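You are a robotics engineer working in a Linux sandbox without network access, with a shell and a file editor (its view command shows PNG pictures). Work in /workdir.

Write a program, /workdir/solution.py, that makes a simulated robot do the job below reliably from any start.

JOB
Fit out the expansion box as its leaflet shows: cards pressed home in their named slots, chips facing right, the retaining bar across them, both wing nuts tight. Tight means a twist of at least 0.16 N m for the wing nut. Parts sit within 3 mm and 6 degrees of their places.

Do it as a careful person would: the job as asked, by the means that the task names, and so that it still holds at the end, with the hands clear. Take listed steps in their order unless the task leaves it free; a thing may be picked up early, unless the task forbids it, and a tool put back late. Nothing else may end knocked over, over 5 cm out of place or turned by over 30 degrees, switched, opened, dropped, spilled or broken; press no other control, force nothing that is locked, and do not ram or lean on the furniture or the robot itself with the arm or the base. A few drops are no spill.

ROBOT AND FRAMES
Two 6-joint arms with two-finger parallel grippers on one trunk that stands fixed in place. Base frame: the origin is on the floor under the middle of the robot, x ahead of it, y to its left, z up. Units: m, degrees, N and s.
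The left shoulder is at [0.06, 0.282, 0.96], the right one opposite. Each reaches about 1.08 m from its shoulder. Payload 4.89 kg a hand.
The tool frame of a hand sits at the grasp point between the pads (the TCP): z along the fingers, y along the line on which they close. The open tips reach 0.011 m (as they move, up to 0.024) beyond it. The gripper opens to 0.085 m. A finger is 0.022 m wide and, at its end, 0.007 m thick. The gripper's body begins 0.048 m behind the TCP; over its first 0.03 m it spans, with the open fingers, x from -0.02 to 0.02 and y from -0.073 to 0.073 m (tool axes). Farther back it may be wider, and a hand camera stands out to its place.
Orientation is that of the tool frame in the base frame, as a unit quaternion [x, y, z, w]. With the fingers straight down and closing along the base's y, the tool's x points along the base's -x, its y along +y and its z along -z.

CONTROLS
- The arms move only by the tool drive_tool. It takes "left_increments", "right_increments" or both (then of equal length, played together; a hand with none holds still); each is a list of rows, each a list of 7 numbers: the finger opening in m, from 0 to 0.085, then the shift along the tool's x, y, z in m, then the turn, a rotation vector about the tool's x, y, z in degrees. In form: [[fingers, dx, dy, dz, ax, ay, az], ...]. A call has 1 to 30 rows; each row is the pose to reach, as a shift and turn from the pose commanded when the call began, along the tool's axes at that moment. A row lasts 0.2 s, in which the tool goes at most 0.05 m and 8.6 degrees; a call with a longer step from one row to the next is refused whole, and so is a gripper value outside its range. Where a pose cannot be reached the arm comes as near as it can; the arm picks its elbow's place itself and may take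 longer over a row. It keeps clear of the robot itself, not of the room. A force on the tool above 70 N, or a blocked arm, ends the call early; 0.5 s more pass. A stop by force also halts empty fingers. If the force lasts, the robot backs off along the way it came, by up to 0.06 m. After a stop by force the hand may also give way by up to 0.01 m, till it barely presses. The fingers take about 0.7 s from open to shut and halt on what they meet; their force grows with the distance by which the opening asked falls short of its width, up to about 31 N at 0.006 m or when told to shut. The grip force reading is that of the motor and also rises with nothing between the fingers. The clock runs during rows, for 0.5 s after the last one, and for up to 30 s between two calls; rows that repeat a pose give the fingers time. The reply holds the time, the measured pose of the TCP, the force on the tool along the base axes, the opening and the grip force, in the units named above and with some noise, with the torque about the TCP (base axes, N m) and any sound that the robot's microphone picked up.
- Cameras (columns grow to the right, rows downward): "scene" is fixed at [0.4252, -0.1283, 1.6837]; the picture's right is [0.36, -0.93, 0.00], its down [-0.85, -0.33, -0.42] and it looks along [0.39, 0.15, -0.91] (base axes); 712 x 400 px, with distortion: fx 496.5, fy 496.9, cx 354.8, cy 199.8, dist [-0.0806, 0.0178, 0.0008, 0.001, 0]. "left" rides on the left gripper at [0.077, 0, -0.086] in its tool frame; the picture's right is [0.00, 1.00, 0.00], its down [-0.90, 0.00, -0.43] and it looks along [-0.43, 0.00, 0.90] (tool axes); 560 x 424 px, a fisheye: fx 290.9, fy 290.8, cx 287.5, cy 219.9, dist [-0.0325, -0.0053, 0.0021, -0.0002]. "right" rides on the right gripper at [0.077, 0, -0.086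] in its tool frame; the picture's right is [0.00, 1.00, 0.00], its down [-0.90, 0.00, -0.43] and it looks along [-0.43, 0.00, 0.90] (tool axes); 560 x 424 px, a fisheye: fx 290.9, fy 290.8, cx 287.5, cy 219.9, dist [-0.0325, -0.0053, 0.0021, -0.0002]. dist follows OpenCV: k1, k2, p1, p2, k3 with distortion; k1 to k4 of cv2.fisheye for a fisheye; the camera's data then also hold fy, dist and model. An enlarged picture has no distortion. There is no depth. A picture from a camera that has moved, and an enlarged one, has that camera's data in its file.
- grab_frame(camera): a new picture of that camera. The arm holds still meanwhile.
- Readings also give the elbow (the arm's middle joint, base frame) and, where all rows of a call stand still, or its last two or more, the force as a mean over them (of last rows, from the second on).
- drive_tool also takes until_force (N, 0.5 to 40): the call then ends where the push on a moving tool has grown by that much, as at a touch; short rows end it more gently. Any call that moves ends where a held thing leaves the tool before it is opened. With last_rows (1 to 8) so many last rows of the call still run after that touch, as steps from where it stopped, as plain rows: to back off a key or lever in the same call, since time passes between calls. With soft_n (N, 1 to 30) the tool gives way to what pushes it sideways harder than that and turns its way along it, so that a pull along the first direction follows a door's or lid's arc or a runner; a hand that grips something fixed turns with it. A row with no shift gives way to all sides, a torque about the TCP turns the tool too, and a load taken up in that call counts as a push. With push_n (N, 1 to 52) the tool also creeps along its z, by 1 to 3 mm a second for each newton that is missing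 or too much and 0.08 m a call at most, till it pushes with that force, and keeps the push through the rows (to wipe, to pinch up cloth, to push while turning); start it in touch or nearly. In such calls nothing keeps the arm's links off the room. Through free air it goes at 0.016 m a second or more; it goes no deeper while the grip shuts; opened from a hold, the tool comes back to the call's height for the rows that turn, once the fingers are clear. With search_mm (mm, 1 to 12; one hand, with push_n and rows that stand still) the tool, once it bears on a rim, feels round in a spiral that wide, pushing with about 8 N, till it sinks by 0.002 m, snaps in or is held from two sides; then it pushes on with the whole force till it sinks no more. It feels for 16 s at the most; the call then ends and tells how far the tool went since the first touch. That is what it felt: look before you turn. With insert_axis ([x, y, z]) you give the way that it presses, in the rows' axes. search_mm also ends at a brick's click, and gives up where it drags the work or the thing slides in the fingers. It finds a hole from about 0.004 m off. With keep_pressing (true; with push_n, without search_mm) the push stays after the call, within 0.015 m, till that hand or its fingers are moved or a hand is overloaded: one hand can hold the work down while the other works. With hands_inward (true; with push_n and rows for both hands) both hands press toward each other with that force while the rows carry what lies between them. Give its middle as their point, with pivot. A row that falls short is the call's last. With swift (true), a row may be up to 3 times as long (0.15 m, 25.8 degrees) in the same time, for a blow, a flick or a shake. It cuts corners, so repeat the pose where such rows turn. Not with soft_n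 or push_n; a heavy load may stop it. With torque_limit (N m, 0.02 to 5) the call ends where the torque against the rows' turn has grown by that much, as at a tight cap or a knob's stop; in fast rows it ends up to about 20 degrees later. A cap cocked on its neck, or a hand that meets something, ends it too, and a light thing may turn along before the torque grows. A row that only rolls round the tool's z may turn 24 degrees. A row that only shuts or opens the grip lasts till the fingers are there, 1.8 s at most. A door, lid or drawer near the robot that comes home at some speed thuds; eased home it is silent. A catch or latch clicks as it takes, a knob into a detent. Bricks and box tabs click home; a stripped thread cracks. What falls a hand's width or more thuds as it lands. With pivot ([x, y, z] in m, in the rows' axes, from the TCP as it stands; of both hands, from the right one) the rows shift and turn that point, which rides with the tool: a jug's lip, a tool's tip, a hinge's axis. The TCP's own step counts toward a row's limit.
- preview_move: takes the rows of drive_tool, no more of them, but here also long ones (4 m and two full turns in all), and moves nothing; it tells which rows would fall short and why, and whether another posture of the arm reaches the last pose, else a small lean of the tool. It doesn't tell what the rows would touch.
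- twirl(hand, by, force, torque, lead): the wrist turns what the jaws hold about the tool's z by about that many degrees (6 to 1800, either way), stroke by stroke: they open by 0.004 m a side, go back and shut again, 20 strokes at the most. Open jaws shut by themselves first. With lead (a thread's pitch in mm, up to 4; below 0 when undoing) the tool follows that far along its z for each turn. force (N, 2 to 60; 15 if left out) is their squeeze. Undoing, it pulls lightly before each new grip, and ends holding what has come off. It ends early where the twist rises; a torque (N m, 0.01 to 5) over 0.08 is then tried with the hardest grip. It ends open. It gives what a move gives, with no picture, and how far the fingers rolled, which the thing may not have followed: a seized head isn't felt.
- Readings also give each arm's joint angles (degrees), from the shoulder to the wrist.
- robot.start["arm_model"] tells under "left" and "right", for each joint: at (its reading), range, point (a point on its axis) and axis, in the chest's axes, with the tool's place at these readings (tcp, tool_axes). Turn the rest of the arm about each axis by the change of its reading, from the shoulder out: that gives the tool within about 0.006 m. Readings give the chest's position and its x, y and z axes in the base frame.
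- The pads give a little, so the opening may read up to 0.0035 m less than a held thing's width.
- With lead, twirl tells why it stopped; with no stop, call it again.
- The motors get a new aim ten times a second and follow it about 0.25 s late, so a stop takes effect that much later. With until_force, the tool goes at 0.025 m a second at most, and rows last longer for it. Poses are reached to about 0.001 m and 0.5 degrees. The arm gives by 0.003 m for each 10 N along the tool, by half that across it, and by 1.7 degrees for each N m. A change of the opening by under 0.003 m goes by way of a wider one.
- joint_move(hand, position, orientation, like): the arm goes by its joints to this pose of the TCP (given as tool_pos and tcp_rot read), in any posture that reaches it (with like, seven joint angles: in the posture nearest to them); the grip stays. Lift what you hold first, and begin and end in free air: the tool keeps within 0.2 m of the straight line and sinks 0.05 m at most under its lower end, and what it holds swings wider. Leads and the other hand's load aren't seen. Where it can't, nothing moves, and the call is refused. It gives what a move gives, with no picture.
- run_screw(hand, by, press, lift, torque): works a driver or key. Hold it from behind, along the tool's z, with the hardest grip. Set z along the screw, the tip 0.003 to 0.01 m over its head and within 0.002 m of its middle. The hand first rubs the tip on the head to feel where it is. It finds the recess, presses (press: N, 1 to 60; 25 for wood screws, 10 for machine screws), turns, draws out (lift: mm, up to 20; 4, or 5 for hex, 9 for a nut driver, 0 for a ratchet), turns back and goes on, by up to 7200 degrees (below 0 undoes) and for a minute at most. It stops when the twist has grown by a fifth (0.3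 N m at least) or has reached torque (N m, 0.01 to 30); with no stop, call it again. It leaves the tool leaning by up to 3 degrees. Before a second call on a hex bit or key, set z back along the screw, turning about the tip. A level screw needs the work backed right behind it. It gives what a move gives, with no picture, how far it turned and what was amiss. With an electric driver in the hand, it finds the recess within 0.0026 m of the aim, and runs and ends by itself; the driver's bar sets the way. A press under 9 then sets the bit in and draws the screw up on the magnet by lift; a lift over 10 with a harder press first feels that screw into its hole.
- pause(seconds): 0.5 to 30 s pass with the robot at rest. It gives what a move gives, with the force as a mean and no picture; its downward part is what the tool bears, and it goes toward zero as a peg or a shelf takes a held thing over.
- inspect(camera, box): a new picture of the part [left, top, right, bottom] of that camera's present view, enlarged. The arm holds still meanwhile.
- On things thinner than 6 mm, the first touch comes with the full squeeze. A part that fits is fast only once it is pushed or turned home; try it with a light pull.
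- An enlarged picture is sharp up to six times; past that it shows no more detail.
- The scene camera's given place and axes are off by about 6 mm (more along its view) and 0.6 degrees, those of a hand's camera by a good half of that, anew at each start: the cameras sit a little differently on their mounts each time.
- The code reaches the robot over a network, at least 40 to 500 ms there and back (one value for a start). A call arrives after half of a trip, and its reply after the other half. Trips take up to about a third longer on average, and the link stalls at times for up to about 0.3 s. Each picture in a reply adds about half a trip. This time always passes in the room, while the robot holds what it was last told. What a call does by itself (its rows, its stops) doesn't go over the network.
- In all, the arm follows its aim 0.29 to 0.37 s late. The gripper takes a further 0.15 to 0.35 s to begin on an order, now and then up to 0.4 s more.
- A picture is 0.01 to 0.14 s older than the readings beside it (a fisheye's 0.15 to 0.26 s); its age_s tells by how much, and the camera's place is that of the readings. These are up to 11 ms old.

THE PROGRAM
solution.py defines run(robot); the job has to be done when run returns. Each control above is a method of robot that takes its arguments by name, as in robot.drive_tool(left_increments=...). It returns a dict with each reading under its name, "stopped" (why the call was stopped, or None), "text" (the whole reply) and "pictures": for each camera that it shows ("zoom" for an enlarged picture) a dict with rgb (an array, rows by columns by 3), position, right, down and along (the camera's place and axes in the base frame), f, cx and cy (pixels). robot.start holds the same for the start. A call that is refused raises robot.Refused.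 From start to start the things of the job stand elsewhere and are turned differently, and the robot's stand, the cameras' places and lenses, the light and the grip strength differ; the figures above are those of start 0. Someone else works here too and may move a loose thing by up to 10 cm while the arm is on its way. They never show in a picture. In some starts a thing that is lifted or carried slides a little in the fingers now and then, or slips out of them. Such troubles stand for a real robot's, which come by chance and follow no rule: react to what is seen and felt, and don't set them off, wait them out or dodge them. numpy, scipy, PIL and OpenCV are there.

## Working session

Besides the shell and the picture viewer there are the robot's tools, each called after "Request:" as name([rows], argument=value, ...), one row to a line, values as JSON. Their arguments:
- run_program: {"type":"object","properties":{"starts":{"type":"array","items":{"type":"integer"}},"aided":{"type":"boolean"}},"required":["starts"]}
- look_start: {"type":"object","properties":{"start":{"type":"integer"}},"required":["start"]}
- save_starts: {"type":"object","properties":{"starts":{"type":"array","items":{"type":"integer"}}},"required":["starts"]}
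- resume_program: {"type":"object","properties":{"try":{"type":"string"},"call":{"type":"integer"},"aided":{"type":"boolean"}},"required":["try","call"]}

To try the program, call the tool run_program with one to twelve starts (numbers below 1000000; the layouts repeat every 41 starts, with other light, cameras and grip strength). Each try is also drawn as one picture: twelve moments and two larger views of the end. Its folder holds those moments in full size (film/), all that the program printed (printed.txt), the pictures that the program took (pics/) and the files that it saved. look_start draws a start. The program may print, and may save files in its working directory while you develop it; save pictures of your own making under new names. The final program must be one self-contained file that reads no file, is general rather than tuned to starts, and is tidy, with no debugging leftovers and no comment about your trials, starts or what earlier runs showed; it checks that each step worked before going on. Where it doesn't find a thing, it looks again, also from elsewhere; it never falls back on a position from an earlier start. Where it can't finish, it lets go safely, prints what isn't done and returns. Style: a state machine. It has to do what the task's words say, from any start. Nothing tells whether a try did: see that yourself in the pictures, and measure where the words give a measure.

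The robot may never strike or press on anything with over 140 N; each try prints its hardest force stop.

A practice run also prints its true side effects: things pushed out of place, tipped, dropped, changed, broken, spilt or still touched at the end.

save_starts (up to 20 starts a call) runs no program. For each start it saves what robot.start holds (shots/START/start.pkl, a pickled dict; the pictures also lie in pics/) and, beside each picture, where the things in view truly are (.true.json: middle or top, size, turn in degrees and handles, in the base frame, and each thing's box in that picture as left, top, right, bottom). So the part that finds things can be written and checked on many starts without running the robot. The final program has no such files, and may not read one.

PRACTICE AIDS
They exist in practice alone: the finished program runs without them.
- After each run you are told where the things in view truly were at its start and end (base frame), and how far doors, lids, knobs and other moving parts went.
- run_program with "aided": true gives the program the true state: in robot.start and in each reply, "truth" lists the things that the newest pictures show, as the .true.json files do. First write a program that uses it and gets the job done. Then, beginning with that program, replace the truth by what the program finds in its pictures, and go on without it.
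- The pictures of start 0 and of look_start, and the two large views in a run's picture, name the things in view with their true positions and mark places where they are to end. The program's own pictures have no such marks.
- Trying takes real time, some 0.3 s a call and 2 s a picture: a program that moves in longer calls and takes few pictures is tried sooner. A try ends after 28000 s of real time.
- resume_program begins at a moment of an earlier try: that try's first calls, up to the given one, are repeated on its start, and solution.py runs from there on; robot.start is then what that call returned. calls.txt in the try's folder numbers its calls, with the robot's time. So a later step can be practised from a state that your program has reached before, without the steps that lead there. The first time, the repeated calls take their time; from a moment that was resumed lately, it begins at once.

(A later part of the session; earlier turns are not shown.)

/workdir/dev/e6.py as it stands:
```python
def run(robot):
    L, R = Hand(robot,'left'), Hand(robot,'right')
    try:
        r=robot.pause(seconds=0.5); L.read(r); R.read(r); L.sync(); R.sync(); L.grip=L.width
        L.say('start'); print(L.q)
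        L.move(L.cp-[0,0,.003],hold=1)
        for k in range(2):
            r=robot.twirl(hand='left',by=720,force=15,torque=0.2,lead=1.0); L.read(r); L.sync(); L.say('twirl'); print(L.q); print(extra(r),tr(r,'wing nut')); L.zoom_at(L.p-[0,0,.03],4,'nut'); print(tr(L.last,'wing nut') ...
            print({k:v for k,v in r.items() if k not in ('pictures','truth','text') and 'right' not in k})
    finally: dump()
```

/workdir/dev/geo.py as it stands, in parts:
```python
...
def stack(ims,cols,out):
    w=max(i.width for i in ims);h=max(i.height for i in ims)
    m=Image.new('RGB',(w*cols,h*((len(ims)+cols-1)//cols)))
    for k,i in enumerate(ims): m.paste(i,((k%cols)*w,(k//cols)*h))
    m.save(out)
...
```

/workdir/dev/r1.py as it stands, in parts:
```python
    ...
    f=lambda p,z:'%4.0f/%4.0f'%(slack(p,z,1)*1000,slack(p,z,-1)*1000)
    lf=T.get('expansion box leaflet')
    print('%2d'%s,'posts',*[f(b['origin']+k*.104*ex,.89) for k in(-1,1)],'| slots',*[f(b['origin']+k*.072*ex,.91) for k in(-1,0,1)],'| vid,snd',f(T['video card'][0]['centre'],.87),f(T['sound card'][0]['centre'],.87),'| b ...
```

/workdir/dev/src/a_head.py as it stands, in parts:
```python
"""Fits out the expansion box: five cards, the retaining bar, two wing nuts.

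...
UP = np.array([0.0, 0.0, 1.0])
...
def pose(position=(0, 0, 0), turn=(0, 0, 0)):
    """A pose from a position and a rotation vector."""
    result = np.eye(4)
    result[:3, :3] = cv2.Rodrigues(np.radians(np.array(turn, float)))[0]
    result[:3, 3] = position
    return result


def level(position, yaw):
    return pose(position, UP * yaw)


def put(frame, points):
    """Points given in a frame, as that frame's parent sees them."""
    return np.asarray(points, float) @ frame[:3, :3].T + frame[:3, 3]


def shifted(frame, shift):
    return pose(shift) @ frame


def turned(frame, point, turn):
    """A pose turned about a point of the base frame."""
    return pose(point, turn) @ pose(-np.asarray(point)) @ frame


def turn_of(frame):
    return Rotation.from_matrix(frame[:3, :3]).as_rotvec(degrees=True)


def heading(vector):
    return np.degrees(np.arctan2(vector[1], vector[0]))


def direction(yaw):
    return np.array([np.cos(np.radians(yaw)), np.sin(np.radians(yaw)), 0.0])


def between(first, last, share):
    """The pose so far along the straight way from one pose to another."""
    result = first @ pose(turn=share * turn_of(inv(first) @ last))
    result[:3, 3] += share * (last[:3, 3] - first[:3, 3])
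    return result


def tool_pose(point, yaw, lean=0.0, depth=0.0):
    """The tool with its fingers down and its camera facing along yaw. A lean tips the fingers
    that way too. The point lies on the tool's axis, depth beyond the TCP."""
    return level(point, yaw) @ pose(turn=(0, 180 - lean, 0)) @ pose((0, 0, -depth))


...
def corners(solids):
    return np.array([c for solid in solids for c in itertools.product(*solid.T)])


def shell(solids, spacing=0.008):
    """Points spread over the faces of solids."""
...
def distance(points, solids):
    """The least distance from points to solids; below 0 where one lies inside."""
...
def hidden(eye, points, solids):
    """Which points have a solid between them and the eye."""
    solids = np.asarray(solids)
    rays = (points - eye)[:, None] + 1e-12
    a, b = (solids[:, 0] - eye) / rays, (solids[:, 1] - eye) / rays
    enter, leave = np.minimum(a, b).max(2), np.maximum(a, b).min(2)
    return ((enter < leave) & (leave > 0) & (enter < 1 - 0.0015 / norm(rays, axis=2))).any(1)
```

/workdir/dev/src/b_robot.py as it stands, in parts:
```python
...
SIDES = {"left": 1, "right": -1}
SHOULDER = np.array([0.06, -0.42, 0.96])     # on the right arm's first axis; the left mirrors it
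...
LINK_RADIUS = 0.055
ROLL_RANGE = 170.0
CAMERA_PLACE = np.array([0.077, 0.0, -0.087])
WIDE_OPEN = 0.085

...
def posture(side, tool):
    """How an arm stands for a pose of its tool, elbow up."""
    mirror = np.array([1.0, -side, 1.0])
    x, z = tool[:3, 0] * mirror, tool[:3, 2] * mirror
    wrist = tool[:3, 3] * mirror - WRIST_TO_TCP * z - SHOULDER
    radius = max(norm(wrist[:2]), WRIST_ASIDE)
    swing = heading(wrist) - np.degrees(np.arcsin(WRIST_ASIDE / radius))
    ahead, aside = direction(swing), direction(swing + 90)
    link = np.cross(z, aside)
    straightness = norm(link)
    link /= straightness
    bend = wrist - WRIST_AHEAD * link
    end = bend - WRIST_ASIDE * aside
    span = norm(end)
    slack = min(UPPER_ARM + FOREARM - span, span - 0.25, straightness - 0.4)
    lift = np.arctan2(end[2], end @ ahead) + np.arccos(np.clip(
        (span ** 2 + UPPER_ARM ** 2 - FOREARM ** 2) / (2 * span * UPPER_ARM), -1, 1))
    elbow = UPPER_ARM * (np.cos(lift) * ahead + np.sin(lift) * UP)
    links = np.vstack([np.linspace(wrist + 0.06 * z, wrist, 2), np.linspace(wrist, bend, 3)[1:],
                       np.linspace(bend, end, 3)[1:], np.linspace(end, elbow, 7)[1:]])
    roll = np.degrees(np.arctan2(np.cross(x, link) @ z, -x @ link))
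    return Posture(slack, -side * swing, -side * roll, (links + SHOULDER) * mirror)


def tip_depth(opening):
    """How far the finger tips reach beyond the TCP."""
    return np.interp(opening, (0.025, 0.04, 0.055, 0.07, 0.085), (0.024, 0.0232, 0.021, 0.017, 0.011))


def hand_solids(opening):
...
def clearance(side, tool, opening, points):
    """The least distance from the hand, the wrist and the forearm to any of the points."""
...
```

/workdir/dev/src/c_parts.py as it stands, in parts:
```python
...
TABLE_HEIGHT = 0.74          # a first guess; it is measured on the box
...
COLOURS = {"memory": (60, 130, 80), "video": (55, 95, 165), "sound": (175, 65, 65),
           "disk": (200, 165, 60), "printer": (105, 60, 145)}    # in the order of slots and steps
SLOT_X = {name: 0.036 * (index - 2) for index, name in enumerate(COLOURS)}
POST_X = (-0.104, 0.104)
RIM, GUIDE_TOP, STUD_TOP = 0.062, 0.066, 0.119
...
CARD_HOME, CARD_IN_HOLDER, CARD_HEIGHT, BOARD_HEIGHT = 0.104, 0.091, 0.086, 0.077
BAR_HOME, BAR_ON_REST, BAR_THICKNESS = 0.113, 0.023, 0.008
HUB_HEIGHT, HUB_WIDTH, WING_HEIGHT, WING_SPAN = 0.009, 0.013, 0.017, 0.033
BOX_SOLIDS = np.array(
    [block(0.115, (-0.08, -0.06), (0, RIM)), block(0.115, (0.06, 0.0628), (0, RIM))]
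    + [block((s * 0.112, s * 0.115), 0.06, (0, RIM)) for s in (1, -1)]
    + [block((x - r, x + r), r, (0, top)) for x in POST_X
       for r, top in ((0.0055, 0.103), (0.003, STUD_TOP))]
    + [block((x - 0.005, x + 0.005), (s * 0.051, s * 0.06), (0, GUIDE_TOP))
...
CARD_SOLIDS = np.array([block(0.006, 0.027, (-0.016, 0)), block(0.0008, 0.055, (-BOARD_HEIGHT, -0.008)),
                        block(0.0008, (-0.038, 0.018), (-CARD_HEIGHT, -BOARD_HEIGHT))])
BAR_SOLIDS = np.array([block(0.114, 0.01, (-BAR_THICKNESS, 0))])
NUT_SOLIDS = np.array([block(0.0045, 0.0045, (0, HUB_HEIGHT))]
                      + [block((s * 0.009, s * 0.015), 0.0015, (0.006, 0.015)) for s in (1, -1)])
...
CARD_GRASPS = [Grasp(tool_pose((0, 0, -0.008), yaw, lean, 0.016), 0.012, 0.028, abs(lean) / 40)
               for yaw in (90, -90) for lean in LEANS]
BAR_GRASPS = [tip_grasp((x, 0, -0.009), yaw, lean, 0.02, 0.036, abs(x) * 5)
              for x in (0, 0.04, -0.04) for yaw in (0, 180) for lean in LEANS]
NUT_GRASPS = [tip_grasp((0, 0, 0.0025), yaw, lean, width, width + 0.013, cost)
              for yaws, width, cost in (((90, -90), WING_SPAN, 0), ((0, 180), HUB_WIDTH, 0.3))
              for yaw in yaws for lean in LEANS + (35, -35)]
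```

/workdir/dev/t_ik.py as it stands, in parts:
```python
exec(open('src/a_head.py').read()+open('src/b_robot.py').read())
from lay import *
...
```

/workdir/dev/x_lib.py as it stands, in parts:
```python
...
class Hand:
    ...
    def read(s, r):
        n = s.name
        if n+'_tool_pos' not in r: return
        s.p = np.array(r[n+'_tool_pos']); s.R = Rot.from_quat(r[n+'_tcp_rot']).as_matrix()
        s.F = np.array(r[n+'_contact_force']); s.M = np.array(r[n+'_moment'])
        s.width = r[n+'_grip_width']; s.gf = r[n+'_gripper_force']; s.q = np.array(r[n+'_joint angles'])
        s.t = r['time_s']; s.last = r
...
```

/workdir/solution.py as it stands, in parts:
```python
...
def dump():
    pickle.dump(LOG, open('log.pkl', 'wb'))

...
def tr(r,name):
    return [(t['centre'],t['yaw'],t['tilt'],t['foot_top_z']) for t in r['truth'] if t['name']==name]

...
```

```bash
cd /workdir/dev/src
python3 - <<'EOF'
s=open('b_robot.py').read()
s=s.replace("ROLL_RANGE = 170.0\nCAMERA_PLACE = np.array([0.077, 0.0, -0.087])\n","ROLL_RANGE = 172.0\nCAMERA_MOUNT = pose((0.077, 0, -0.087), (0, -25.5, 0)) @ pose(turn=(0, 0, 90))\n")
s=s.replace("span - 0.25","span - 0.19")
open('b_robot.py','w').write(s)
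EOF
cat > d_arm.py <<'EOF'


# ------------------------------------------------------------------------------- arm and camera

class Trouble(Exception):
    """A step did not work out; the state machine looks again and repeats it."""


class Slipped(Trouble):
    """What the hand held has left it."""


def project(lens, points):
    """Pixel places of points given in a camera's frame."""
    if lens.get("model") == "fisheye":
        radius = np.maximum(norm(points[..., :2], axis=-1, keepdims=True), 1e-9)
        angle = np.arctan2(radius, points[..., 2:])
        bent = angle * (1 + sum(k * angle ** (2 * i + 2) for i, k in enumerate(lens["dist"])))
        flat = points[..., :2] * bent / radius
    else:
        flat = points[..., :2] / np.maximum(points[..., 2:], 1e-6)
    return flat * (lens["f"], lens.get("fy", lens["f"])) + (lens["cx"] - 0.5, lens["cy"] - 0.5)


class View:
    """A picture from a hand's camera, with the pose of that hand."""

    def __init__(self, arm, picture):
        self.arm, self.lens = arm, picture
        self.image = picture["rgb"].astype(np.float32) * arm.balance
        axes = np.array([picture["right"], picture["down"], picture["along"]]).T
        self.tool = pose(arm.tool[:3, 3])
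        self.tool[:3, :3] = Rotation.from_matrix(axes @ CAMERA_MOUNT[:3, :3].T).as_matrix()
        self.blockers = [(self.tool, hand_solids(arm.width))]

    @property
    def camera(self):
        return self.tool @ self.arm.mount

    def pixels(self, points):
        return project(self.lens, put(inv(self.camera), points))

    def colours(self, pixels):
        """The picture at an array of pixel places with two leading axes."""
        return cv2.remap(self.image, pixels.astype(np.float32), None, cv2.INTER_LINEAR,
                         borderMode=cv2.BORDER_REPLICATE)

    def inside(self, pixels, border=3):
        size = np.array(self.image.shape[1::-1])
        return ((pixels > border) & (pixels < size - 1 - border)).all(-1)

    def shows(self, points, blockers=()):
        seen = self.inside(self.pixels(points))
        for frame, solids in [*self.blockers, *blockers]:
            local = inv(frame)
            seen &= ~hidden(put(local, self.camera[:3, 3]), put(local, points), solids)
        return seen


class Arm:
    """One arm with its gripper and camera. aim is the pose last commanded, tool the one measured."""

    def __init__(self, robot, name):
        self.robot, self.name, self.side = robot, name, SIDES[name]
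        self.shoulder = SHOULDER * (1, -self.side, 1)
        self.lens = robot.start["pictures"][name]
        self.mount, self.balance, self.calibrated = CAMERA_MOUNT, np.ones(3, np.float32), False
        self.heard = ""
        self.note(robot.start)
        self.aim, self.opening = self.tool, min(self.width, WIDE_OPEN)
        self.load = None        # the part in the fingers
        self.held = None        # its pose in the tool's frame

    def note(self, reply):
        self.tool = pose(reply[f"{self.name}_tool_pos"])
        self.tool[:3, :3] = Rotation.from_quat(reply[f"{self.name}_tcp_rot"]).as_matrix()
        self.width = reply[f"{self.name}_grip_width"]
        self.force = np.array(reply.get(f"{self.name}_mean force", reply[f"{self.name}_contact_force"]))
        self.moment = np.array(reply[f"{self.name}_moment"])
        self.heard += " ".join(line for line in reply["text"].splitlines() if line.startswith("heard"))

    def posture(self, tool):
        return posture(self.side, tool)

    def drive(self, tools, **options):
        """Runs through poses, one to a row. Returns whether a touch or a twist ended it early."""
        while tools:
            steps = [inv(self.aim) @ tool for tool in tools[:30]]
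            steps = list(itertools.takewhile(lambda step: norm(turn_of(step)) < 170, steps))
            rows = [[float(v) for v in (self.opening, *step[:3, 3], *turn_of(step))] for step in steps]
            reply = self.robot.drive_tool(**{f"{self.name}_increments": rows}, **options)
            self.note(reply)
            self.aim, tools = tools[len(rows) - 1], tools[len(rows):]
            miss = inv(self.aim) @ self.tool
            short = norm(miss[:3, 3]) > 0.004 + 0.0008 * norm(self.force) or norm(turn_of(miss)) > 2.5
            if reply["stopped"] or short:
                self.aim = self.tool
            if self.load and self.width < 0.003:
                raise Slipped(f"the {self.load.name} slipped out of the {self.name} hand")
            if reply["stopped"] and options:
                return True
            if reply["stopped"] or short:
                raise Trouble(f"the {self.name} arm: {reply['stopped'] or 'a move fell short'}")
        return False

    def move(self, *goals, step=0.04, rest=2, **options):
        """Goes straight from pose to pose, then stands still for some rows."""
        tools = [self.aim]
        for goal in goals:
            start = tools[-1]
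            change = inv(start) @ goal
            count = int(np.ceil(max(norm(change[:3, 3]) / step, norm(turn_of(change)) / 8) - 1e-6))
            tools += [between(start, goal, (k + 1) / count) for k in range(count)]
        return self.drive(tools[1:] + [goals[-1]] * rest, **options)

    def shift(self, shift, **options):
        return self.move(shifted(self.aim, shift), **options)

    def settle(self, goal, point):
        """Brings the measured pose to a goal, judged at a point of the tool's frame."""
        for _ in range(4):
            error = put(goal, point) - put(self.tool, point)
            twist = turn_of(goal @ inv(self.tool))
            if norm(error[:2]) < 0.0004 and abs(error[2]) < 0.001 and norm(twist) < 0.5:
                return
            self.move(shifted(turned(self.aim, put(self.aim, point), 0.8 * twist), 0.8 * error), rest=1)

    def grip(self, opening):
        self.opening = opening
        self.drive([self.aim])

    def wait(self, seconds=0.5):
        self.note(self.robot.pause(seconds=seconds))

    def whole_view(self):
        return View(self, self.robot.grab_frame(camera=self.name)["pictures"][self.name])

    def view(self, points, margin=0.01):
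        """An enlarged picture that takes in the points."""
        local = put(inv(self.tool @ self.mount), points)
        pixels = project(self.lens, local)
        size = np.array(self.lens["rgb"].shape[1::-1])
        half = np.ptp(pixels, axis=0).max() / 2 + margin * self.lens["f"] / norm(local, axis=1).min()
        half = np.clip(half, 40, 190)
        middle = np.clip((pixels.min(0) + pixels.max(0)) / 2, half, size - half)
        box = [int(v) for v in (*(middle - half), *(middle + half))]
        return View(self, self.robot.inspect(camera=self.name, box=box)["pictures"]["zoom"])
EOF
cd ..; python3 - <<'EOF'
exec(''.join(open(f'src/{n}.py').read() for n in ('a_head','b_robot')))
print(CAMERA_MOUNT.round(4))
EOF
grep -h -i -o "stopped[^']*" ../runs/*/printed.txt | sort | uniq -c | sort -rn | head
```

```text
[[ 0.     -0.9026 -0.4305  0.077 ]
 [ 1.      0.      0.      0.    ]
 [ 0.     -0.4305  0.9026 -0.087 ]
 [ 0.      0.      0.      1.    ]]
     16 stopped
      7 stopped in row 5 (left hand): the force on the tool changed by as much as was asked; the commanded pose now lies on the row
      4 stopped in row 4 (left hand): the force on the tool changed by as much as was asked; the commanded pose now lies on the row
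      3 stopped in row 9 (left hand): the force on the tool changed by as much as was asked; the commanded pose now lies on the row
      2 stopped: the twist at the wrist rose to the torque asked for
```

```bash
cd /workdir/dev/src
cat >> c_parts.py <<'EOF'


@dataclass(eq=False)
class Shape:
    """What all parts of a kind share."""
    solids: np.ndarray
    grasps: list
    rest: float             # height of the origin over the table where the part is laid out
    lift: float             # how far it must rise there to be free
    entry: float            # how far over its place it first meets the box
    turns: tuple            # the yaws in which it fits its place
    sweep: tuple = (0,)     # yaws that it passes through while it is set in


CARD = Shape(CARD_SOLIDS, CARD_GRASPS, CARD_IN_HOLDER, 0.092, GUIDE_TOP + BOARD_HEIGHT - CARD_HOME, (0,))
BAR = Shape(BAR_SOLIDS, BAR_GRASPS, BAR_ON_REST, 0.03, STUD_TOP + BAR_THICKNESS - BAR_HOME, (0, 180))
NUT = Shape(NUT_SOLIDS, NUT_GRASPS, 0.0, 0.03, STUD_TOP - BAR_HOME, tuple(range(0, 360, 15)), (0, -45, -90))


@dataclass(eq=False)
class Part:
    name: str
    shape: Shape
    seat: np.ndarray            # its place, in the box's frame
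    colour: tuple = None
    pose: np.ndarray = None     # where it was last seen
    seated: bool = False
    done: bool = False


def parts_in_order():
    return ([Part(f"{name} card", CARD, pose((SLOT_X[name], 0, CARD_HOME)), colour)
             for name, colour in COLOURS.items()]
            + [Part("retaining bar", BAR, pose((0, 0, BAR_HOME)))]
            + [Part(f"{side} wing nut", NUT, pose((x, 0, BAR_HOME)))
               for side, x in zip(("left", "right"), POST_X)])
EOF
cat > g_job.py <<'EOF'


# -------------------------------------------------------------------------------------- the job

LEAST_SLACK = 0.008
TIGHT = 0.24            # N m, measured at rest; the job asks for 0.16
STRADDLE = 0.015        # opening with which the pads pass the hub and push the wings
WING_PLAY = 28.0        # how far the wings lag behind the fingers that push them
TRIES = 8


class Job:
    """The state machine. Each state is a method that returns the next one, or None at the end."""

    def __init__(self, robot):
        self.arms = [Arm(robot, name) for name in SIDES]
        self.arm = self.arms[0]         # the one at work; the other is parked
        self.parts = parts_in_order()
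        self.part = self.parts[0]
        self.box = None
        self.tall = np.zeros((0, 3))    # points on the leaflet and on other tall things
        self.grasp = None
        self.tries = 0

    def run(self):
        state = self.start
        while state:
            try:
                state = state()
            except Trouble as trouble:
                print(trouble)
                state = self.recover

    # -- what stands where

    @property
    def table(self):
        return TABLE_HEIGHT if self.box is None else self.box[2, 3]

    def other(self, arm):
        return self.arms[arm is self.arms[0]]

    def standing(self, but=None):
        """Pose and solids of the box and of the parts that lie somewhere."""
        things = [] if self.box is None else [(self.box, BOX_SOLIDS)]
        for part in self.parts:
            place = self.box @ part.seat if part.seated else part.pose
            if place is not None and part is not but and all(arm.load is not part for arm in self.arms):
                things.append((place, part.shape.solids))
        return things

    def obstacles(self, but=None):
        return np.concatenate([put(place, shell(solids)) for place, solids in self.standing(but)])

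    # -- getting about

    def raised(self, tool, opening, cargo=()):
        """The pose, lifted until hand and cargo (points in the tool's frame) pass over everything low."""
        body = np.vstack([corners(hand_solids(opening)), *cargo])
        top = max([put(place, corners(solids))[:, 2].max() for place, solids in self.standing()],
                  default=self.table + 0.3)
        return shifted(tool, UP * max(0, top + 0.012 - put(tool, body)[:, 2].min()))

    def drawn_in(self, arm, tool, slack=0.03, room=0.035, cargo=()):
        """The pose, drawn toward the shoulder until the arm reaches it and is clear of tall things."""
        inward = direction(heading(arm.shoulder - tool[:3, 3]))
        for _ in range(50):
            free = clearance(arm.side, tool, arm.opening, self.tall)
            if len(cargo):
                free = min(free, distance(put(inv(tool), self.tall), [(cargo.min(0), cargo.max(0))]))
            if arm.posture(tool).slack >= slack and free >= room or norm((tool[:3, 3] - arm.shoulder)[:2]) < 0.36:
                break
            tool = shifted(tool, 0.008 * inward)
        return tool

    def travel(self, arm, goal, opening=None):
        """Up, across and down to a pose; the wrist turns the way that keeps it within its range."""
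        cargo = put(arm.held, corners(arm.load.shape.solids)) if arm.load else np.zeros((0, 3))
        wide = max(arm.width, opening or 0)
        start, end = self.raised(arm.aim, wide, cargo), self.raised(goal, wide, cargo)
        before, after = arm.posture(start), arm.posture(end)
        yaw = (after.swing - after.roll) - (before.swing - before.roll)
        unwound = turned(end, end[:3, 3], -yaw * UP)
        way = []
        for share in np.linspace(0, 1, int(max(norm(end[:3, 3] - start[:3, 3]) / 0.035, abs(yaw) / 7.5)) + 2):
            tool = between(start, unwound, share)
            tool = self.raised(turned(tool, tool[:3, 3], share * yaw * UP), wide, cargo)
            way.append(self.drawn_in(arm, tool, cargo=cargo))
        start, end = (self.drawn_in(arm, tool, LEAST_SLACK / 2, 0) for tool in (start, end))
        if opening is not None:
            if norm(start - arm.aim) > 0.005:
                arm.move(start, rest=0)
            arm.opening = opening
        arm.move(start, *way, end, goal)

    def park(self, arm):
        place = tool_pose(arm.shoulder + (0.44, 0, 0.16), 0)
        if norm(place - arm.aim) > 0.02:
            self.travel(arm, place, WIDE_OPEN)

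    def use(self, arm):
        if arm is not self.arm:
            self.park(self.arm)
            self.arm = arm
        return arm

    def nearest_arm(self, point):
        return min(self.arms, key=lambda arm: norm(point - arm.shoulder) - 0.12 * (arm is self.arm))

    def look_from(self, arm, eye, yaw, lean=0.0):
        """Brings a hand's camera as near to a place as reach and room allow."""
        tool = tool_pose(eye, yaw, lean) @ pose(-CAMERA_MOUNT[:3, 3])
        self.travel(arm, self.drawn_in(arm, self.raised(tool, WIDE_OPEN)), None if arm.load else WIDE_OPEN)

    def look_down(self, arm, point, height):
        yaw = heading(point - arm.shoulder)
        self.look_from(arm, point + height * (UP - 0.2 * direction(yaw)), yaw)

    # -- choosing grasps

    def ease(self, arm, tools, opening, low):
        """From 0 to 1: how well an arm stands at all these poses; None if it cannot."""
        postures = [arm.posture(tool) for tool in tools]
        slack, roll = min(p.slack for p in postures), max(abs(p.roll) for p in postures)
        if slack < LEAST_SLACK or roll > ROLL_RANGE:
            return None
        room = min(clearance(arm.side, tool, opening, self.tall) for tool in tools)
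        gap = min(clearance(arm.side, tool, opening, low) for tool in tools)
        if room < 0.012 or gap < 0.0005:
            return None
        return min(slack / 0.04, 1) * 0.6 + min(room / 0.05, 1) * 0.4 + min(gap / 0.004, 1) * 0.2 - roll / 1000

    def pick_ease(self, arm, grasp, low):
        tool = self.part.pose @ grasp.tool
        return self.ease(arm, [tool, shifted(tool, UP * self.part.shape.lift)], grasp.opening, low)

    def best_seat(self, arm, held, width, low):
        """(ease, pose) of the best way to set in the part as it is held, or None."""
        shape, options = self.part.shape, []
        cargo = put(held, corners(shape.solids))
        for yaw in shape.turns:
            seat = self.box @ self.part.seat @ level((0, 0, 0), yaw)
            tools = [seat @ level(UP * (0.004 if shape is BAR else shape.entry if shape is NUT else 0), turn)
                     @ inv(held) for turn in shape.sweep]
            rolls = [arm.posture(tool).roll for tool in tools]
            ease = self.ease(arm, [*tools, self.raised(tools[0], width, cargo)], width + 0.006, low)
            if ease is not None and np.ptp(rolls) < 180:
                options.append((ease, seat))
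        return max(options, key=lambda option: option[0], default=None)

    def choose_grasp(self):
        """The arm and grasp that serve best at both ends; else the best for taking the part up."""
        low, best = self.obstacles(but=self.part), (-np.inf, None, None)
        for grasp in sorted(self.part.shape.grasps, key=lambda g: g.cost):
            for arm in self.arms:
                cost = grasp.cost + 0.15 * (arm is not self.arm)
                if 1.2 - cost <= best[0]:
                    continue
                ease = self.pick_ease(arm, grasp, low)
                if ease is None or ease - cost <= best[0]:
                    continue
                seat = self.best_seat(arm, inv(grasp.tool), grasp.width, low)
                score = (min(ease, seat[0]) if seat else ease - 3) - cost
                if score > best[0]:
                    best = (score, arm, grasp)
        if best[1] is None:
            raise Trouble(f"no hand can grasp the {self.part.name}")
        return best[1:]

    # -- states

    def start(self):
        for arm in self.arms:
            self.park(arm)
        return self.find_box

    def next_part(self):
        self.part.done, self.tries = True, 0
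        self.part = next((part for part in self.parts if not part.done), None)
        return self.find_part if self.part else self.finish

    def pick(self):
        part = self.part
        arm, grasp = self.choose_grasp()
        self.use(arm)
        if not arm.calibrated:
            self.calibrate(arm)
        self.travel(arm, shifted(part.pose @ grasp.tool, UP * 0.04), grasp.opening)
        seen = self.measure(arm, part, part.pose)
        if seen is None or norm((seen - part.pose)[:3, 3]) > 0.012:
            raise Trouble(f"the {part.name} is not where it was")
        part.pose = seen
        target = part.pose @ grasp.tool
        tips = UP * tip_depth(grasp.opening)
        arm.move(shifted(target, UP * 0.025), rest=1)
        arm.settle(shifted(target, UP * 0.025), tips)
        if arm.shift(-UP * 0.025, step=0.005, until_force=4):
            raise Trouble(f"the fingers met something on the way to the {part.name}")
        arm.grip(0)
        if abs(arm.width - grasp.width) > 0.003:
            arm.grip(grasp.opening)
            raise Trouble(f"the fingers did not close on the {part.name}")
        arm.load, arm.held, self.grasp = part, inv(arm.tool) @ part.pose, grasp
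        arm.shift(UP * 0.024, step=0.008, rest=0)
        arm.shift(UP * (part.shape.lift - 0.024), step=0.025)
        self.measure_held(arm)
        return self.carry

    def carry(self):
        """Brings the part to just over its place, measuring both the box and the part as it is held."""
        arm, part = self.arm, self.part
        option = self.best_seat(arm, arm.held, arm.width, self.obstacles())
        if option is None:
            return self.hand_over
        seat = inv(self.box) @ option[1]
        cargo = put(arm.held, corners(part.shape.solids))
        over = shifted(self.box @ seat @ inv(arm.held), UP * (part.shape.entry + 0.02))
        self.travel(arm, self.raised(over, arm.width, cargo))
        self.measure_box(arm)
        for _ in range(4):
            planned = arm.held
            self.measure_held(arm)
            tool = shifted(self.box @ seat @ inv(arm.held), UP * (part.shape.entry + 0.005))
            nose = put(arm.held, UP * part.shape.solids[:, 0, 2].min())
            if norm(put(tool, nose) - put(arm.tool, nose)) < 0.002 and self.same_hold(planned, arm.held):
                break
            arm.move(shifted(tool, UP * (arm.aim[2, 3] - tool[2, 3])), tool, step=0.015, rest=1)
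            arm.settle(tool, nose)
        return {CARD: self.press_card, BAR: self.lower_bar, NUT: self.start_nut}[part.shape]

    def same_hold(self, first, second):
        points = corners(self.part.shape.solids)
        return np.abs(put(first, points) - put(second, points)).max() < 0.0007

    def height_left(self):
        """How far the held part still is above its place."""
        return (self.arm.tool @ self.arm.held - self.box @ self.part.seat)[2, 3]

    def let_go(self, arm, extra=0.008):
        arm.load, place = None, arm.tool @ arm.held
        arm.grip(arm.width + extra)
        arm.shift(UP * 0.04, step=0.015)
        return place

    def press_card(self):
        arm, card = self.arm, self.part
        arm.heard = ""
        arm.shift(UP * (0.013 - self.height_left()), step=0.004, rest=0, until_force=3)
        if self.height_left() > 0.03:
            raise Trouble(f"the {card.name} missed its guides")
        arm.shift(-UP * (self.height_left() + 0.012), step=0.003, rest=1, until_force=12)
        if self.height_left() > 0.005 and "snap" not in arm.heard:
            raise Trouble(f"the {card.name} does not go home")
        card.pose = self.let_go(arm)
        return self.check_seat

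    def lower_bar(self):
        arm, bar = self.arm, self.part
        arm.shift(UP * (0.001 - self.height_left()), step=0.003, until_force=3)
        self.measure_held(arm)
        ends = put(arm.tool @ arm.held, [(x, 0, 0) for x in POST_X])[:, 2] - self.table - BAR_HOME
        if ends.max() > 0.008:
            raise Trouble("the bar missed a stud")
        bar.pose = self.let_go(arm)
        return self.check_seat

    def check_seat(self):
        part = self.part
        seen = self.measure(self.arm, part, part.pose)
        if seen is not None:
            part.pose = seen
        if seen is None or norm((seen - self.box @ part.seat)[:3, 3]) > 0.002:
            raise Trouble(f"the {part.name} does not sit in its place")
        part.seated = True
        return self.next_part

    def start_nut(self):
        """Turns the nut onto its thread, and makes sure with a light pull before letting go."""
        arm, nut = self.arm, self.part
        arm.shift(-UP * 0.012, step=0.002, rest=0, until_force=2.5)
        arm.shift(-UP * 0.0012, rest=1)
        stud = put(self.box, nut.seat[:3, 3])
        arm.move(*(turned(arm.aim, stud, UP * yaw) for yaw in np.linspace(0, NUT.sweep[-1], 13)[1:]))
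        arm.shift(UP * 0.004, step=0.002, rest=3)
        if arm.force[2] > -1.5:
            raise Trouble(f"the {nut.name} did not take its thread")
        arm.shift(-UP * 0.003, rest=1)
        nut.pose = self.let_go(arm)
        nut.seated = True
        return self.run_nut_down

    def spinner(self, arm, point):
        """(ease, pose) of the tool on the stud, its wrist unturned, leaning only if reach asks for it."""
        low, options = np.zeros((0, 3)), []
        for lean in (0, 3, 6, 9):
            tool = tool_pose(point + UP * 0.015 * np.radians(lean), heading(point - arm.shoulder), lean,
                             tip_depth(STRADDLE))
            for middle in (0, 45, -45):
                mid = tool @ level((0, 0, 0), middle - arm.posture(tool).roll)
                ease = self.ease(arm, [shifted(mid, UP * 0.02) @ level((0, 0, 0), roll) for roll in (-104, -50, 0, 50, 104)],
                                 STRADDLE, low)
                if ease is not None:
                    options.append((ease - lean / 30, arm, mid))
        return options

    def run_nut_down(self):
        """Pushes the wings round, half a turn at a stroke, until the nut bears and then is tight."""
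        nut = self.part
        point = put(self.box, nut.seat[:3, 3]) + UP * 0.003
        options = [option for arm in self.arms for option in self.spinner(arm, point)]
        if not options:
            raise Trouble(f"no hand reaches the {nut.name}")
        _, arm, _ = max(options, key=lambda option: option[0] + 0.15 * (option[1] is self.arm))
        self.use(arm)
        if not arm.calibrated:
            self.calibrate(arm)
        self.look_down(arm, point, 0.17)
        self.measure_box(arm)
        seen = self.measure(arm, nut, nut.pose)
        point = put(self.box, nut.seat[:3, 3]) + UP * 0.003
        if seen is None or norm((seen[:3, 3] - point)[:2]) > 0.002:
            nut.seated = False
            raise Trouble(f"the {nut.name} is not on its stud")
        nut.pose = seen
        middle = max(self.spinner(arm, point), key=lambda option: option[0])[2]
        roll = (heading(middle[:3, 0]) - heading(seen[:3, 0]) + 104) % 180 - 104
        lift = UP * (STUD_TOP - BAR_HOME + WING_HEIGHT)
        at = lambda angle: middle @ level((0, 0, 0), angle)
        self.travel(arm, shifted(at(roll), lift), STRADDLE)
        for _ in range(18):
            arm.settle(shifted(at(roll), lift), UP * tip_depth(STRADDLE))
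            if arm.shift(-lift, step=0.005, rest=0, until_force=4):
                raise Trouble(f"the fingers met the {nut.name}")
            bears = arm.drive([arm.aim @ level((0, 0, 0), angle) for angle in np.linspace(0, 104 - roll, 14)[1:]],
                              torque_limit=0.12)
            if bears and self.tighten(arm):
                arm.move(arm.aim @ level((0, 0, 0), -WING_PLAY), rest=0)
                arm.shift(UP * 0.04)
                return self.next_part
            reached = turn_of(inv(middle) @ arm.aim)[2]
            roll = (reached - WING_PLAY + 105) % 180 - 105
            nut.pose = turned(nut.pose, point, UP * (heading(at(roll)[:3, 0]) - heading(nut.pose[:3, 0])))
            arm.move(arm.aim @ level((0, 0, 0), -8), shifted(arm.aim @ level((0, 0, 0), -8), lift), rest=0)
            arm.drive([arm.aim @ level((0, 0, 0), angle) for angle in np.linspace(0, roll - reached + 8, 11)[1:]])
        raise Trouble(f"the {nut.name} does not come tight")

    def twist(self, arm):
        """The twist that the fingers put on the nut, once it has come to rest."""
        readings = []
        for seconds in (1.5, 0.5, 0.5, 0.5, 0.5):
            arm.wait(seconds)
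            readings.append(-arm.moment @ arm.tool[:3, 2])
        return np.mean(readings)

    def tighten(self, arm):
        """Turns on in small steps while the nut bears. Returns whether it is tight."""
        for attempt in range(12):
            twist = self.twist(arm)
            if twist >= TIGHT:
                print(f"the {self.part.name} is tight at {twist:.2f} N m")
                return True
            step = np.clip((TIGHT - twist) * 80, 4, 12)
            if twist < 0.05 and attempt > 1 or arm.posture(arm.aim).roll + step > ROLL_RANGE:
                break
            arm.drive([arm.aim @ level((0, 0, 0), step * share) for share in (0.25, 0.5, 0.75, 1)])
        return False

    def recover(self):
        self.tries += 1
        if self.tries > TRIES:
            return self.finish
        arm = self.arm
        if arm.load and arm.width < 0.003:
            arm.load.pose, arm.load = arm.tool @ arm.held, None
        if self.box is None:
            return self.find_box
        if arm.load:
            return self.carry
        return self.run_nut_down if self.part.seated else self.find_part

    def finish(self):
        for arm in self.arms:
            self.park(arm)
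        left = [part.name for part in self.parts if not part.done]
        print("not done: " + ", ".join(left) if left else "the expansion box is fitted out")


def run(robot):
    Job(robot).run()
EOF
cat > z_truth.py <<'EOF'


# ================= dev: truth in place of vision
import pickle, traceback, time
np.set_printoptions(precision=4, suppress=True, linewidth=170)
LOG=[]; TR={}; CLOCK=[0,0]
class Spy:
    def __init__(s,r): s.r=r; s.start=r.start; s.Refused=r.Refused; s.take(r.start)
    def take(s,rep):
        CLOCK[0]=rep.get('time_s',CLOCK[0])
        if rep.get('truth') is not None:
            TR['now']=rep['truth']
            for t in rep['truth']:
                if t['name']=='wing nut': continue
                old=TR.get(t['name']); TR[t['name']]=t
            n=[t for t in rep['truth'] if t['name']=='wing nut']
            TR['nuts']=n
        if rep.get('stopped') and 'as much as was asked' not in rep['stopped']: print('   #',CLOCK,'stopped:',rep['stopped'])
        for l in rep['text'].splitlines():
            if l.startswith('heard'): print('   #',CLOCK,l)
    def __getattr__(s,n):
        def f(**k):
            CLOCK[1]+=1; rep=getattr(s.r,n)(**k); s.take(rep); return rep
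        return f
def tpose(t,shape):
    c=np.array(t['centre'],float)
    z={CARD:t['foot_top_z'][1],BAR:c[2]+.004,NUT:t['foot_top_z'][0]}[shape]
    if shape is CARD: z=c[2]+.043
    return level((c[0],c[1],z),t['yaw'])
def tbox():
    t=TR['expansion box']; return level((*t['centre'][:2],.74),t['yaw'])@pose((0,.0085,0))
def tpart(part,near=None):
    if part.shape is NUT:
        ts=TR['nuts']
        if near is None: ts=[t for t in ts if t['centre'][2]<.85]
        else: ts=sorted(ts,key=lambda t:norm(t['centre']-near[:3,3]))
        return ts[0] if ts else None
    return TR.get(part.name)
def alike(T,guess,shape):
    if shape is CARD: return T
    return min((T,T@level((0,0,0),180)),key=lambda x:norm(x-guess))
def keep(view,tag,job):
    LOG.append(dict(tag=tag,part=job.part.name,hand=view.arm.name,pic={k:v for k,v in view.lens.items()},tool=view.arm.tool,width=view.arm.width,truth=TR['now'],clock=list(CLOCK),held=view.arm.held if view.arm.load else None))
class TJob(Job):
    def find_box(self):
        for arm in self.arms:
            self.use(arm); self.look_from(arm,np.array([.5,arm.side*.2,1.2]),0,10); keep(arm.whole_view(),'search',self)
        self.box=tbox(); t=TR.get('expansion box leaflet'); print('box',self.box[:3,3],'leaflet',t)
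        if t:
            g=np.stack(np.meshgrid(np.linspace(-.21,.21,15),np.linspace(0,1,10)),-1).reshape(-1,2)
            self.tall=put(level((*t['centre'][:2],.74),t['yaw']),np.c_[g[:,0],-.0525+.1*g[:,1],.298*g[:,1]])
        return self.find_part
    def calibrate(self,arm): arm.calibrated=True
    def find_part(self):
        p=self.part
        for q in self.parts:
            if not q.seated and q.shape is not NUT and q.name in TR and q is not p: q.pose=tpose(TR[q.name],q.shape)
        guess=p.pose[:3,3] if p.pose is not None else np.array(tpart(p)['centre']) if tpart(p) else put(self.box,(0,0,0))+direction(heading(self.box[:3,3])+90)*.3
        guess=np.array([guess[0],guess[1],.76])
        arm=self.use(self.nearest_arm(guess))
        if self.tries or p.shape is NUT:
            self.look_down(arm,guess,.35); keep(arm.view([guess],.2),'find',self)
        t=tpart(p)
        if self.tries: print('  found',t)
        if t is None or t['tilt']>8: print('GIVE UP',t); keep(arm.view([np.array(t['centre']) if t else guess],.07),'lying',self); return None
        p.pose=tpose(t,p.shape); return self.pick
    def measure(self,arm,part,guess):
        keep(arm.view(put(guess,corners(part.shape.solids))),'part',self); t=tpart(part,guess)
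        if t is None: return None
        T=alike(tpose(t,part.shape),guess,part.shape)
        if norm((T-guess)[:3,3])>.003 or t['tilt']>3: print('   # moved',CLOCK,part.name,(T-guess)[:3,3],heading(T[:3,0])-heading(guess[:3,0]),t['tilt'])
        return T
    def measure_box(self,arm):
        keep(arm.view(put(self.box,corners(BOX_SOLIDS[:2]))),'box',self); b=tbox()
        if norm(b-self.box)>.002: print('   # box moved',b[:3,3]-self.box[:3,3])
        self.box=b
    def measure_held(self,arm):
        part=arm.load; guess=arm.tool@arm.held
        keep(arm.view(put(guess,corners(part.shape.solids))),'held',self); t=tpart(part,guess)
        d=np.array(t['centre'])-put(guess,(part.shape.solids[:,0].min(0)+part.shape.solids[:,1].max(0))/2)
        if norm(d)>.0012 or t['tilt']>1: print('   # slid',CLOCK,part.name,arm.tool[:3,:3].T@d*1000,t['tilt'])
        if norm(d)>.0008: arm.held=inv(arm.tool)@shifted(guess,d)
    def hand_over(self): print('HAND OVER needed'); self.part.done=True; self.arm.load=None; return None
def run(robot):
    job=TJob(Spy(robot)); state=job.start
    try:
        while state:
            print(CLOCK,state.__name__,job.part and job.part.name,job.arm.name)
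            try: state=state()
            except Trouble as t: print('TROUBLE',t); state=job.recover
    except Exception: traceback.print_exc(file=__import__('sys').stdout)
    finally: pickle.dump(LOG,open('log.pkl','wb'))
EOF
cd ..; cat > build.sh <<'EOF'
#!/bin/bash
cd /workdir/dev/src; cat a_head.py b_robot.py c_parts.py d_arm.py $(ls e_*.py f_*.py 2>/dev/null) g_job.py $1 > /workdir/solution.py; python3 -m py_compile /workdir/solution.py && wc -l /workdir/solution.py
EOF
chmod +x build.sh; ./build.sh z_truth.py; du -sh ../runs; df -h /workdir | tail -1
```

```text
898 /workdir/solution.py
206M	../runs
/dev/vda        252G  1.7G   80G   3% /
```

Request:
run_program(starts=[4], aided=true)

```text
start 4: the program ran to its end; ended at 126 s after 95 calls; force stops 0; side effects: none; picture: runs/014_start4/film.png
truly, at the start (base frame, m): expansion box middle [0.734, 0.006, 0.8], turned -100.0 degrees; retaining bar middle [0.752, 0.205, 0.759], turned -3.0 degrees; memory card middle [0.732, -0.295, 0.788], turned -92.0 degrees; video card middle [0.736, -0.185, 0.788], turned 88.0 degrees; sound card middle [0.731, -0.331, 0.788], turned -92.0 degrees; disk card middle [0.735, -0.223, 0.788], turned -92.0 degrees; printer card middle [0.734, -0.257, 0.788], turned 88.0 degrees; wing nut middle [0.668, 0.376, 0.748], turned -56.0 degrees; wing nut middle [0.821, 0.28, 0.748], turned -69.0 degrees; bar rest middle [0.752, 0.205, 0.747], turned -93.0 degrees; card holder middle [0.734, -0.258, 0.752], turned -92.0 degrees
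truly, at the end (base frame, m): expansion box middle [0.733, 0.006, 0.8], turned -100.0 degrees; retaining bar middle [0.752, 0.205, 0.759], turned -3.0 degrees; memory card middle [0.755, 0.075, 0.801], turned -100.0 degrees; video card middle [0.748, 0.04, 0.801], turned -100.0 degrees; sound card middle [0.742, 0.004, 0.801], turned -100.0 degrees; disk card middle [0.735, -0.224, 0.788], turned -92.0 degrees; printer card middle [0.734, -0.257, 0.788], turned 88.0 degrees; wing nut middle [0.668, 0.376, 0.748], turned -56.0 degrees; wing nut middle [0.821, 0.28, 0.748], turned -69.0 degrees; folded club t-shirt middle [0.482, 0.638, 0.771], turned -89.0 degrees; folded club t-shirt middle [0.485, 0.642, 0.75], turned -91.0 degrees; microswitch middle [0.533, -0.64, 0.745], turned 70.0 degrees
 disk card right
[108.8, 78] find_part disk card right
  found {'name': 'disk card', 'centre': [0.735, -0.224, 0.788], 'size': [0.012, 0.11, 0.086], 'yaw': -92.0, 'tilt': 2, 'foot_top_z': [0.745, 0.831]}
[112.0, 80] pick disk card right
TROUBLE no hand can grasp the disk card
[112.0, 80] recover disk card right
[112.0, 80] find_part disk card right
  found {'name': 'disk card', 'centre': [0.735, -0.224, 0.788], 'size': [0.012, 0.11, 0.086], 'yaw': -92.0, 'tilt': 2, 'foot_top_z': [0.745, 0.831]}
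[113.4, 82] pick disk card right
TROUBLE no hand can grasp the disk card
[113.4, 82] recover disk card right
[113.4, 82] find_part disk card right
  found {'name': 'disk card', 'centre': [0.735, -0.224, 0.788], 'size': [0.012, 0.11, 0.086], 'yaw': -92.0, 'tilt': 2, 'foot_top_z': [0.745, 0.831]}
[114.8, 84] pick disk card right
TROUBLE no hand can grasp the disk card
[114.8, 84] recover disk card right
[114.8, 84] find_part disk card right
  found {'name': 'disk card', 'centre': [0.735, -0.224, 0.788], 'size': [0.012, 0.11, 0.086], 'yaw': -92.0, 'tilt': 2, 'foot_top_z': [0.745, 0.831]}
[116.3, 86] pick disk card right
TROUBLE no hand can grasp the disk card
[116.3, 86] recover disk card right
[116.3, 86] find_part disk card right
  found {'name': 'disk card', 'centre': [0.735, -0.224, 0.788], 'size': [0.012, 0.11, 0.086], 'yaw': -92.0, 'tilt': 2, 'foot_top_z': [0.745, 0.831]}
[117.7, 88] pick disk card right
TROUBLE no hand can grasp the disk card
[117.7, 88] recover disk card right
[117.7, 88] find_part disk card right
  found {'name': 'disk card', 'centre': [0.735, -0.224, 0.788], 'size': [0.012, 0.11, 0.086], 'yaw': -92.0, 'tilt': 2, 'foot_top_z': [0.745, 0.831]}
[119.2, 90] pick disk card right
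TROUBLE no hand can grasp the disk card
[119.2, 90] recover disk card right
[119.2, 90] find_part disk card right
  found {'name': 'disk card', 'centre': [0.735, -0.224, 0.788], 'size': [0.012, 0.11, 0.086], 'yaw': -92.0, 'tilt': 2, 'foot_top_z': [0.745, 0.831]}
[120.7, 92] pick disk card right
TROUBLE no hand can grasp the disk card
[120.7, 92] recover disk card right
[120.7, 92] find_part disk card right
  found {'name': 'disk card', 'centre': [0.735, -0.224, 0.788], 'size': [0.012, 0.11, 0.086], 'yaw': -92.0, 'tilt': 2, 'foot_top_z': [0.745, 0.831]}
[122.2, 94] pick disk card right
TROUBLE no hand can grasp the disk card
[122.2, 94] recover disk card right
[122.2, 94] finish disk card right
not done: disk card, printer card, retaining bar, left wing nut, right wing nut
```

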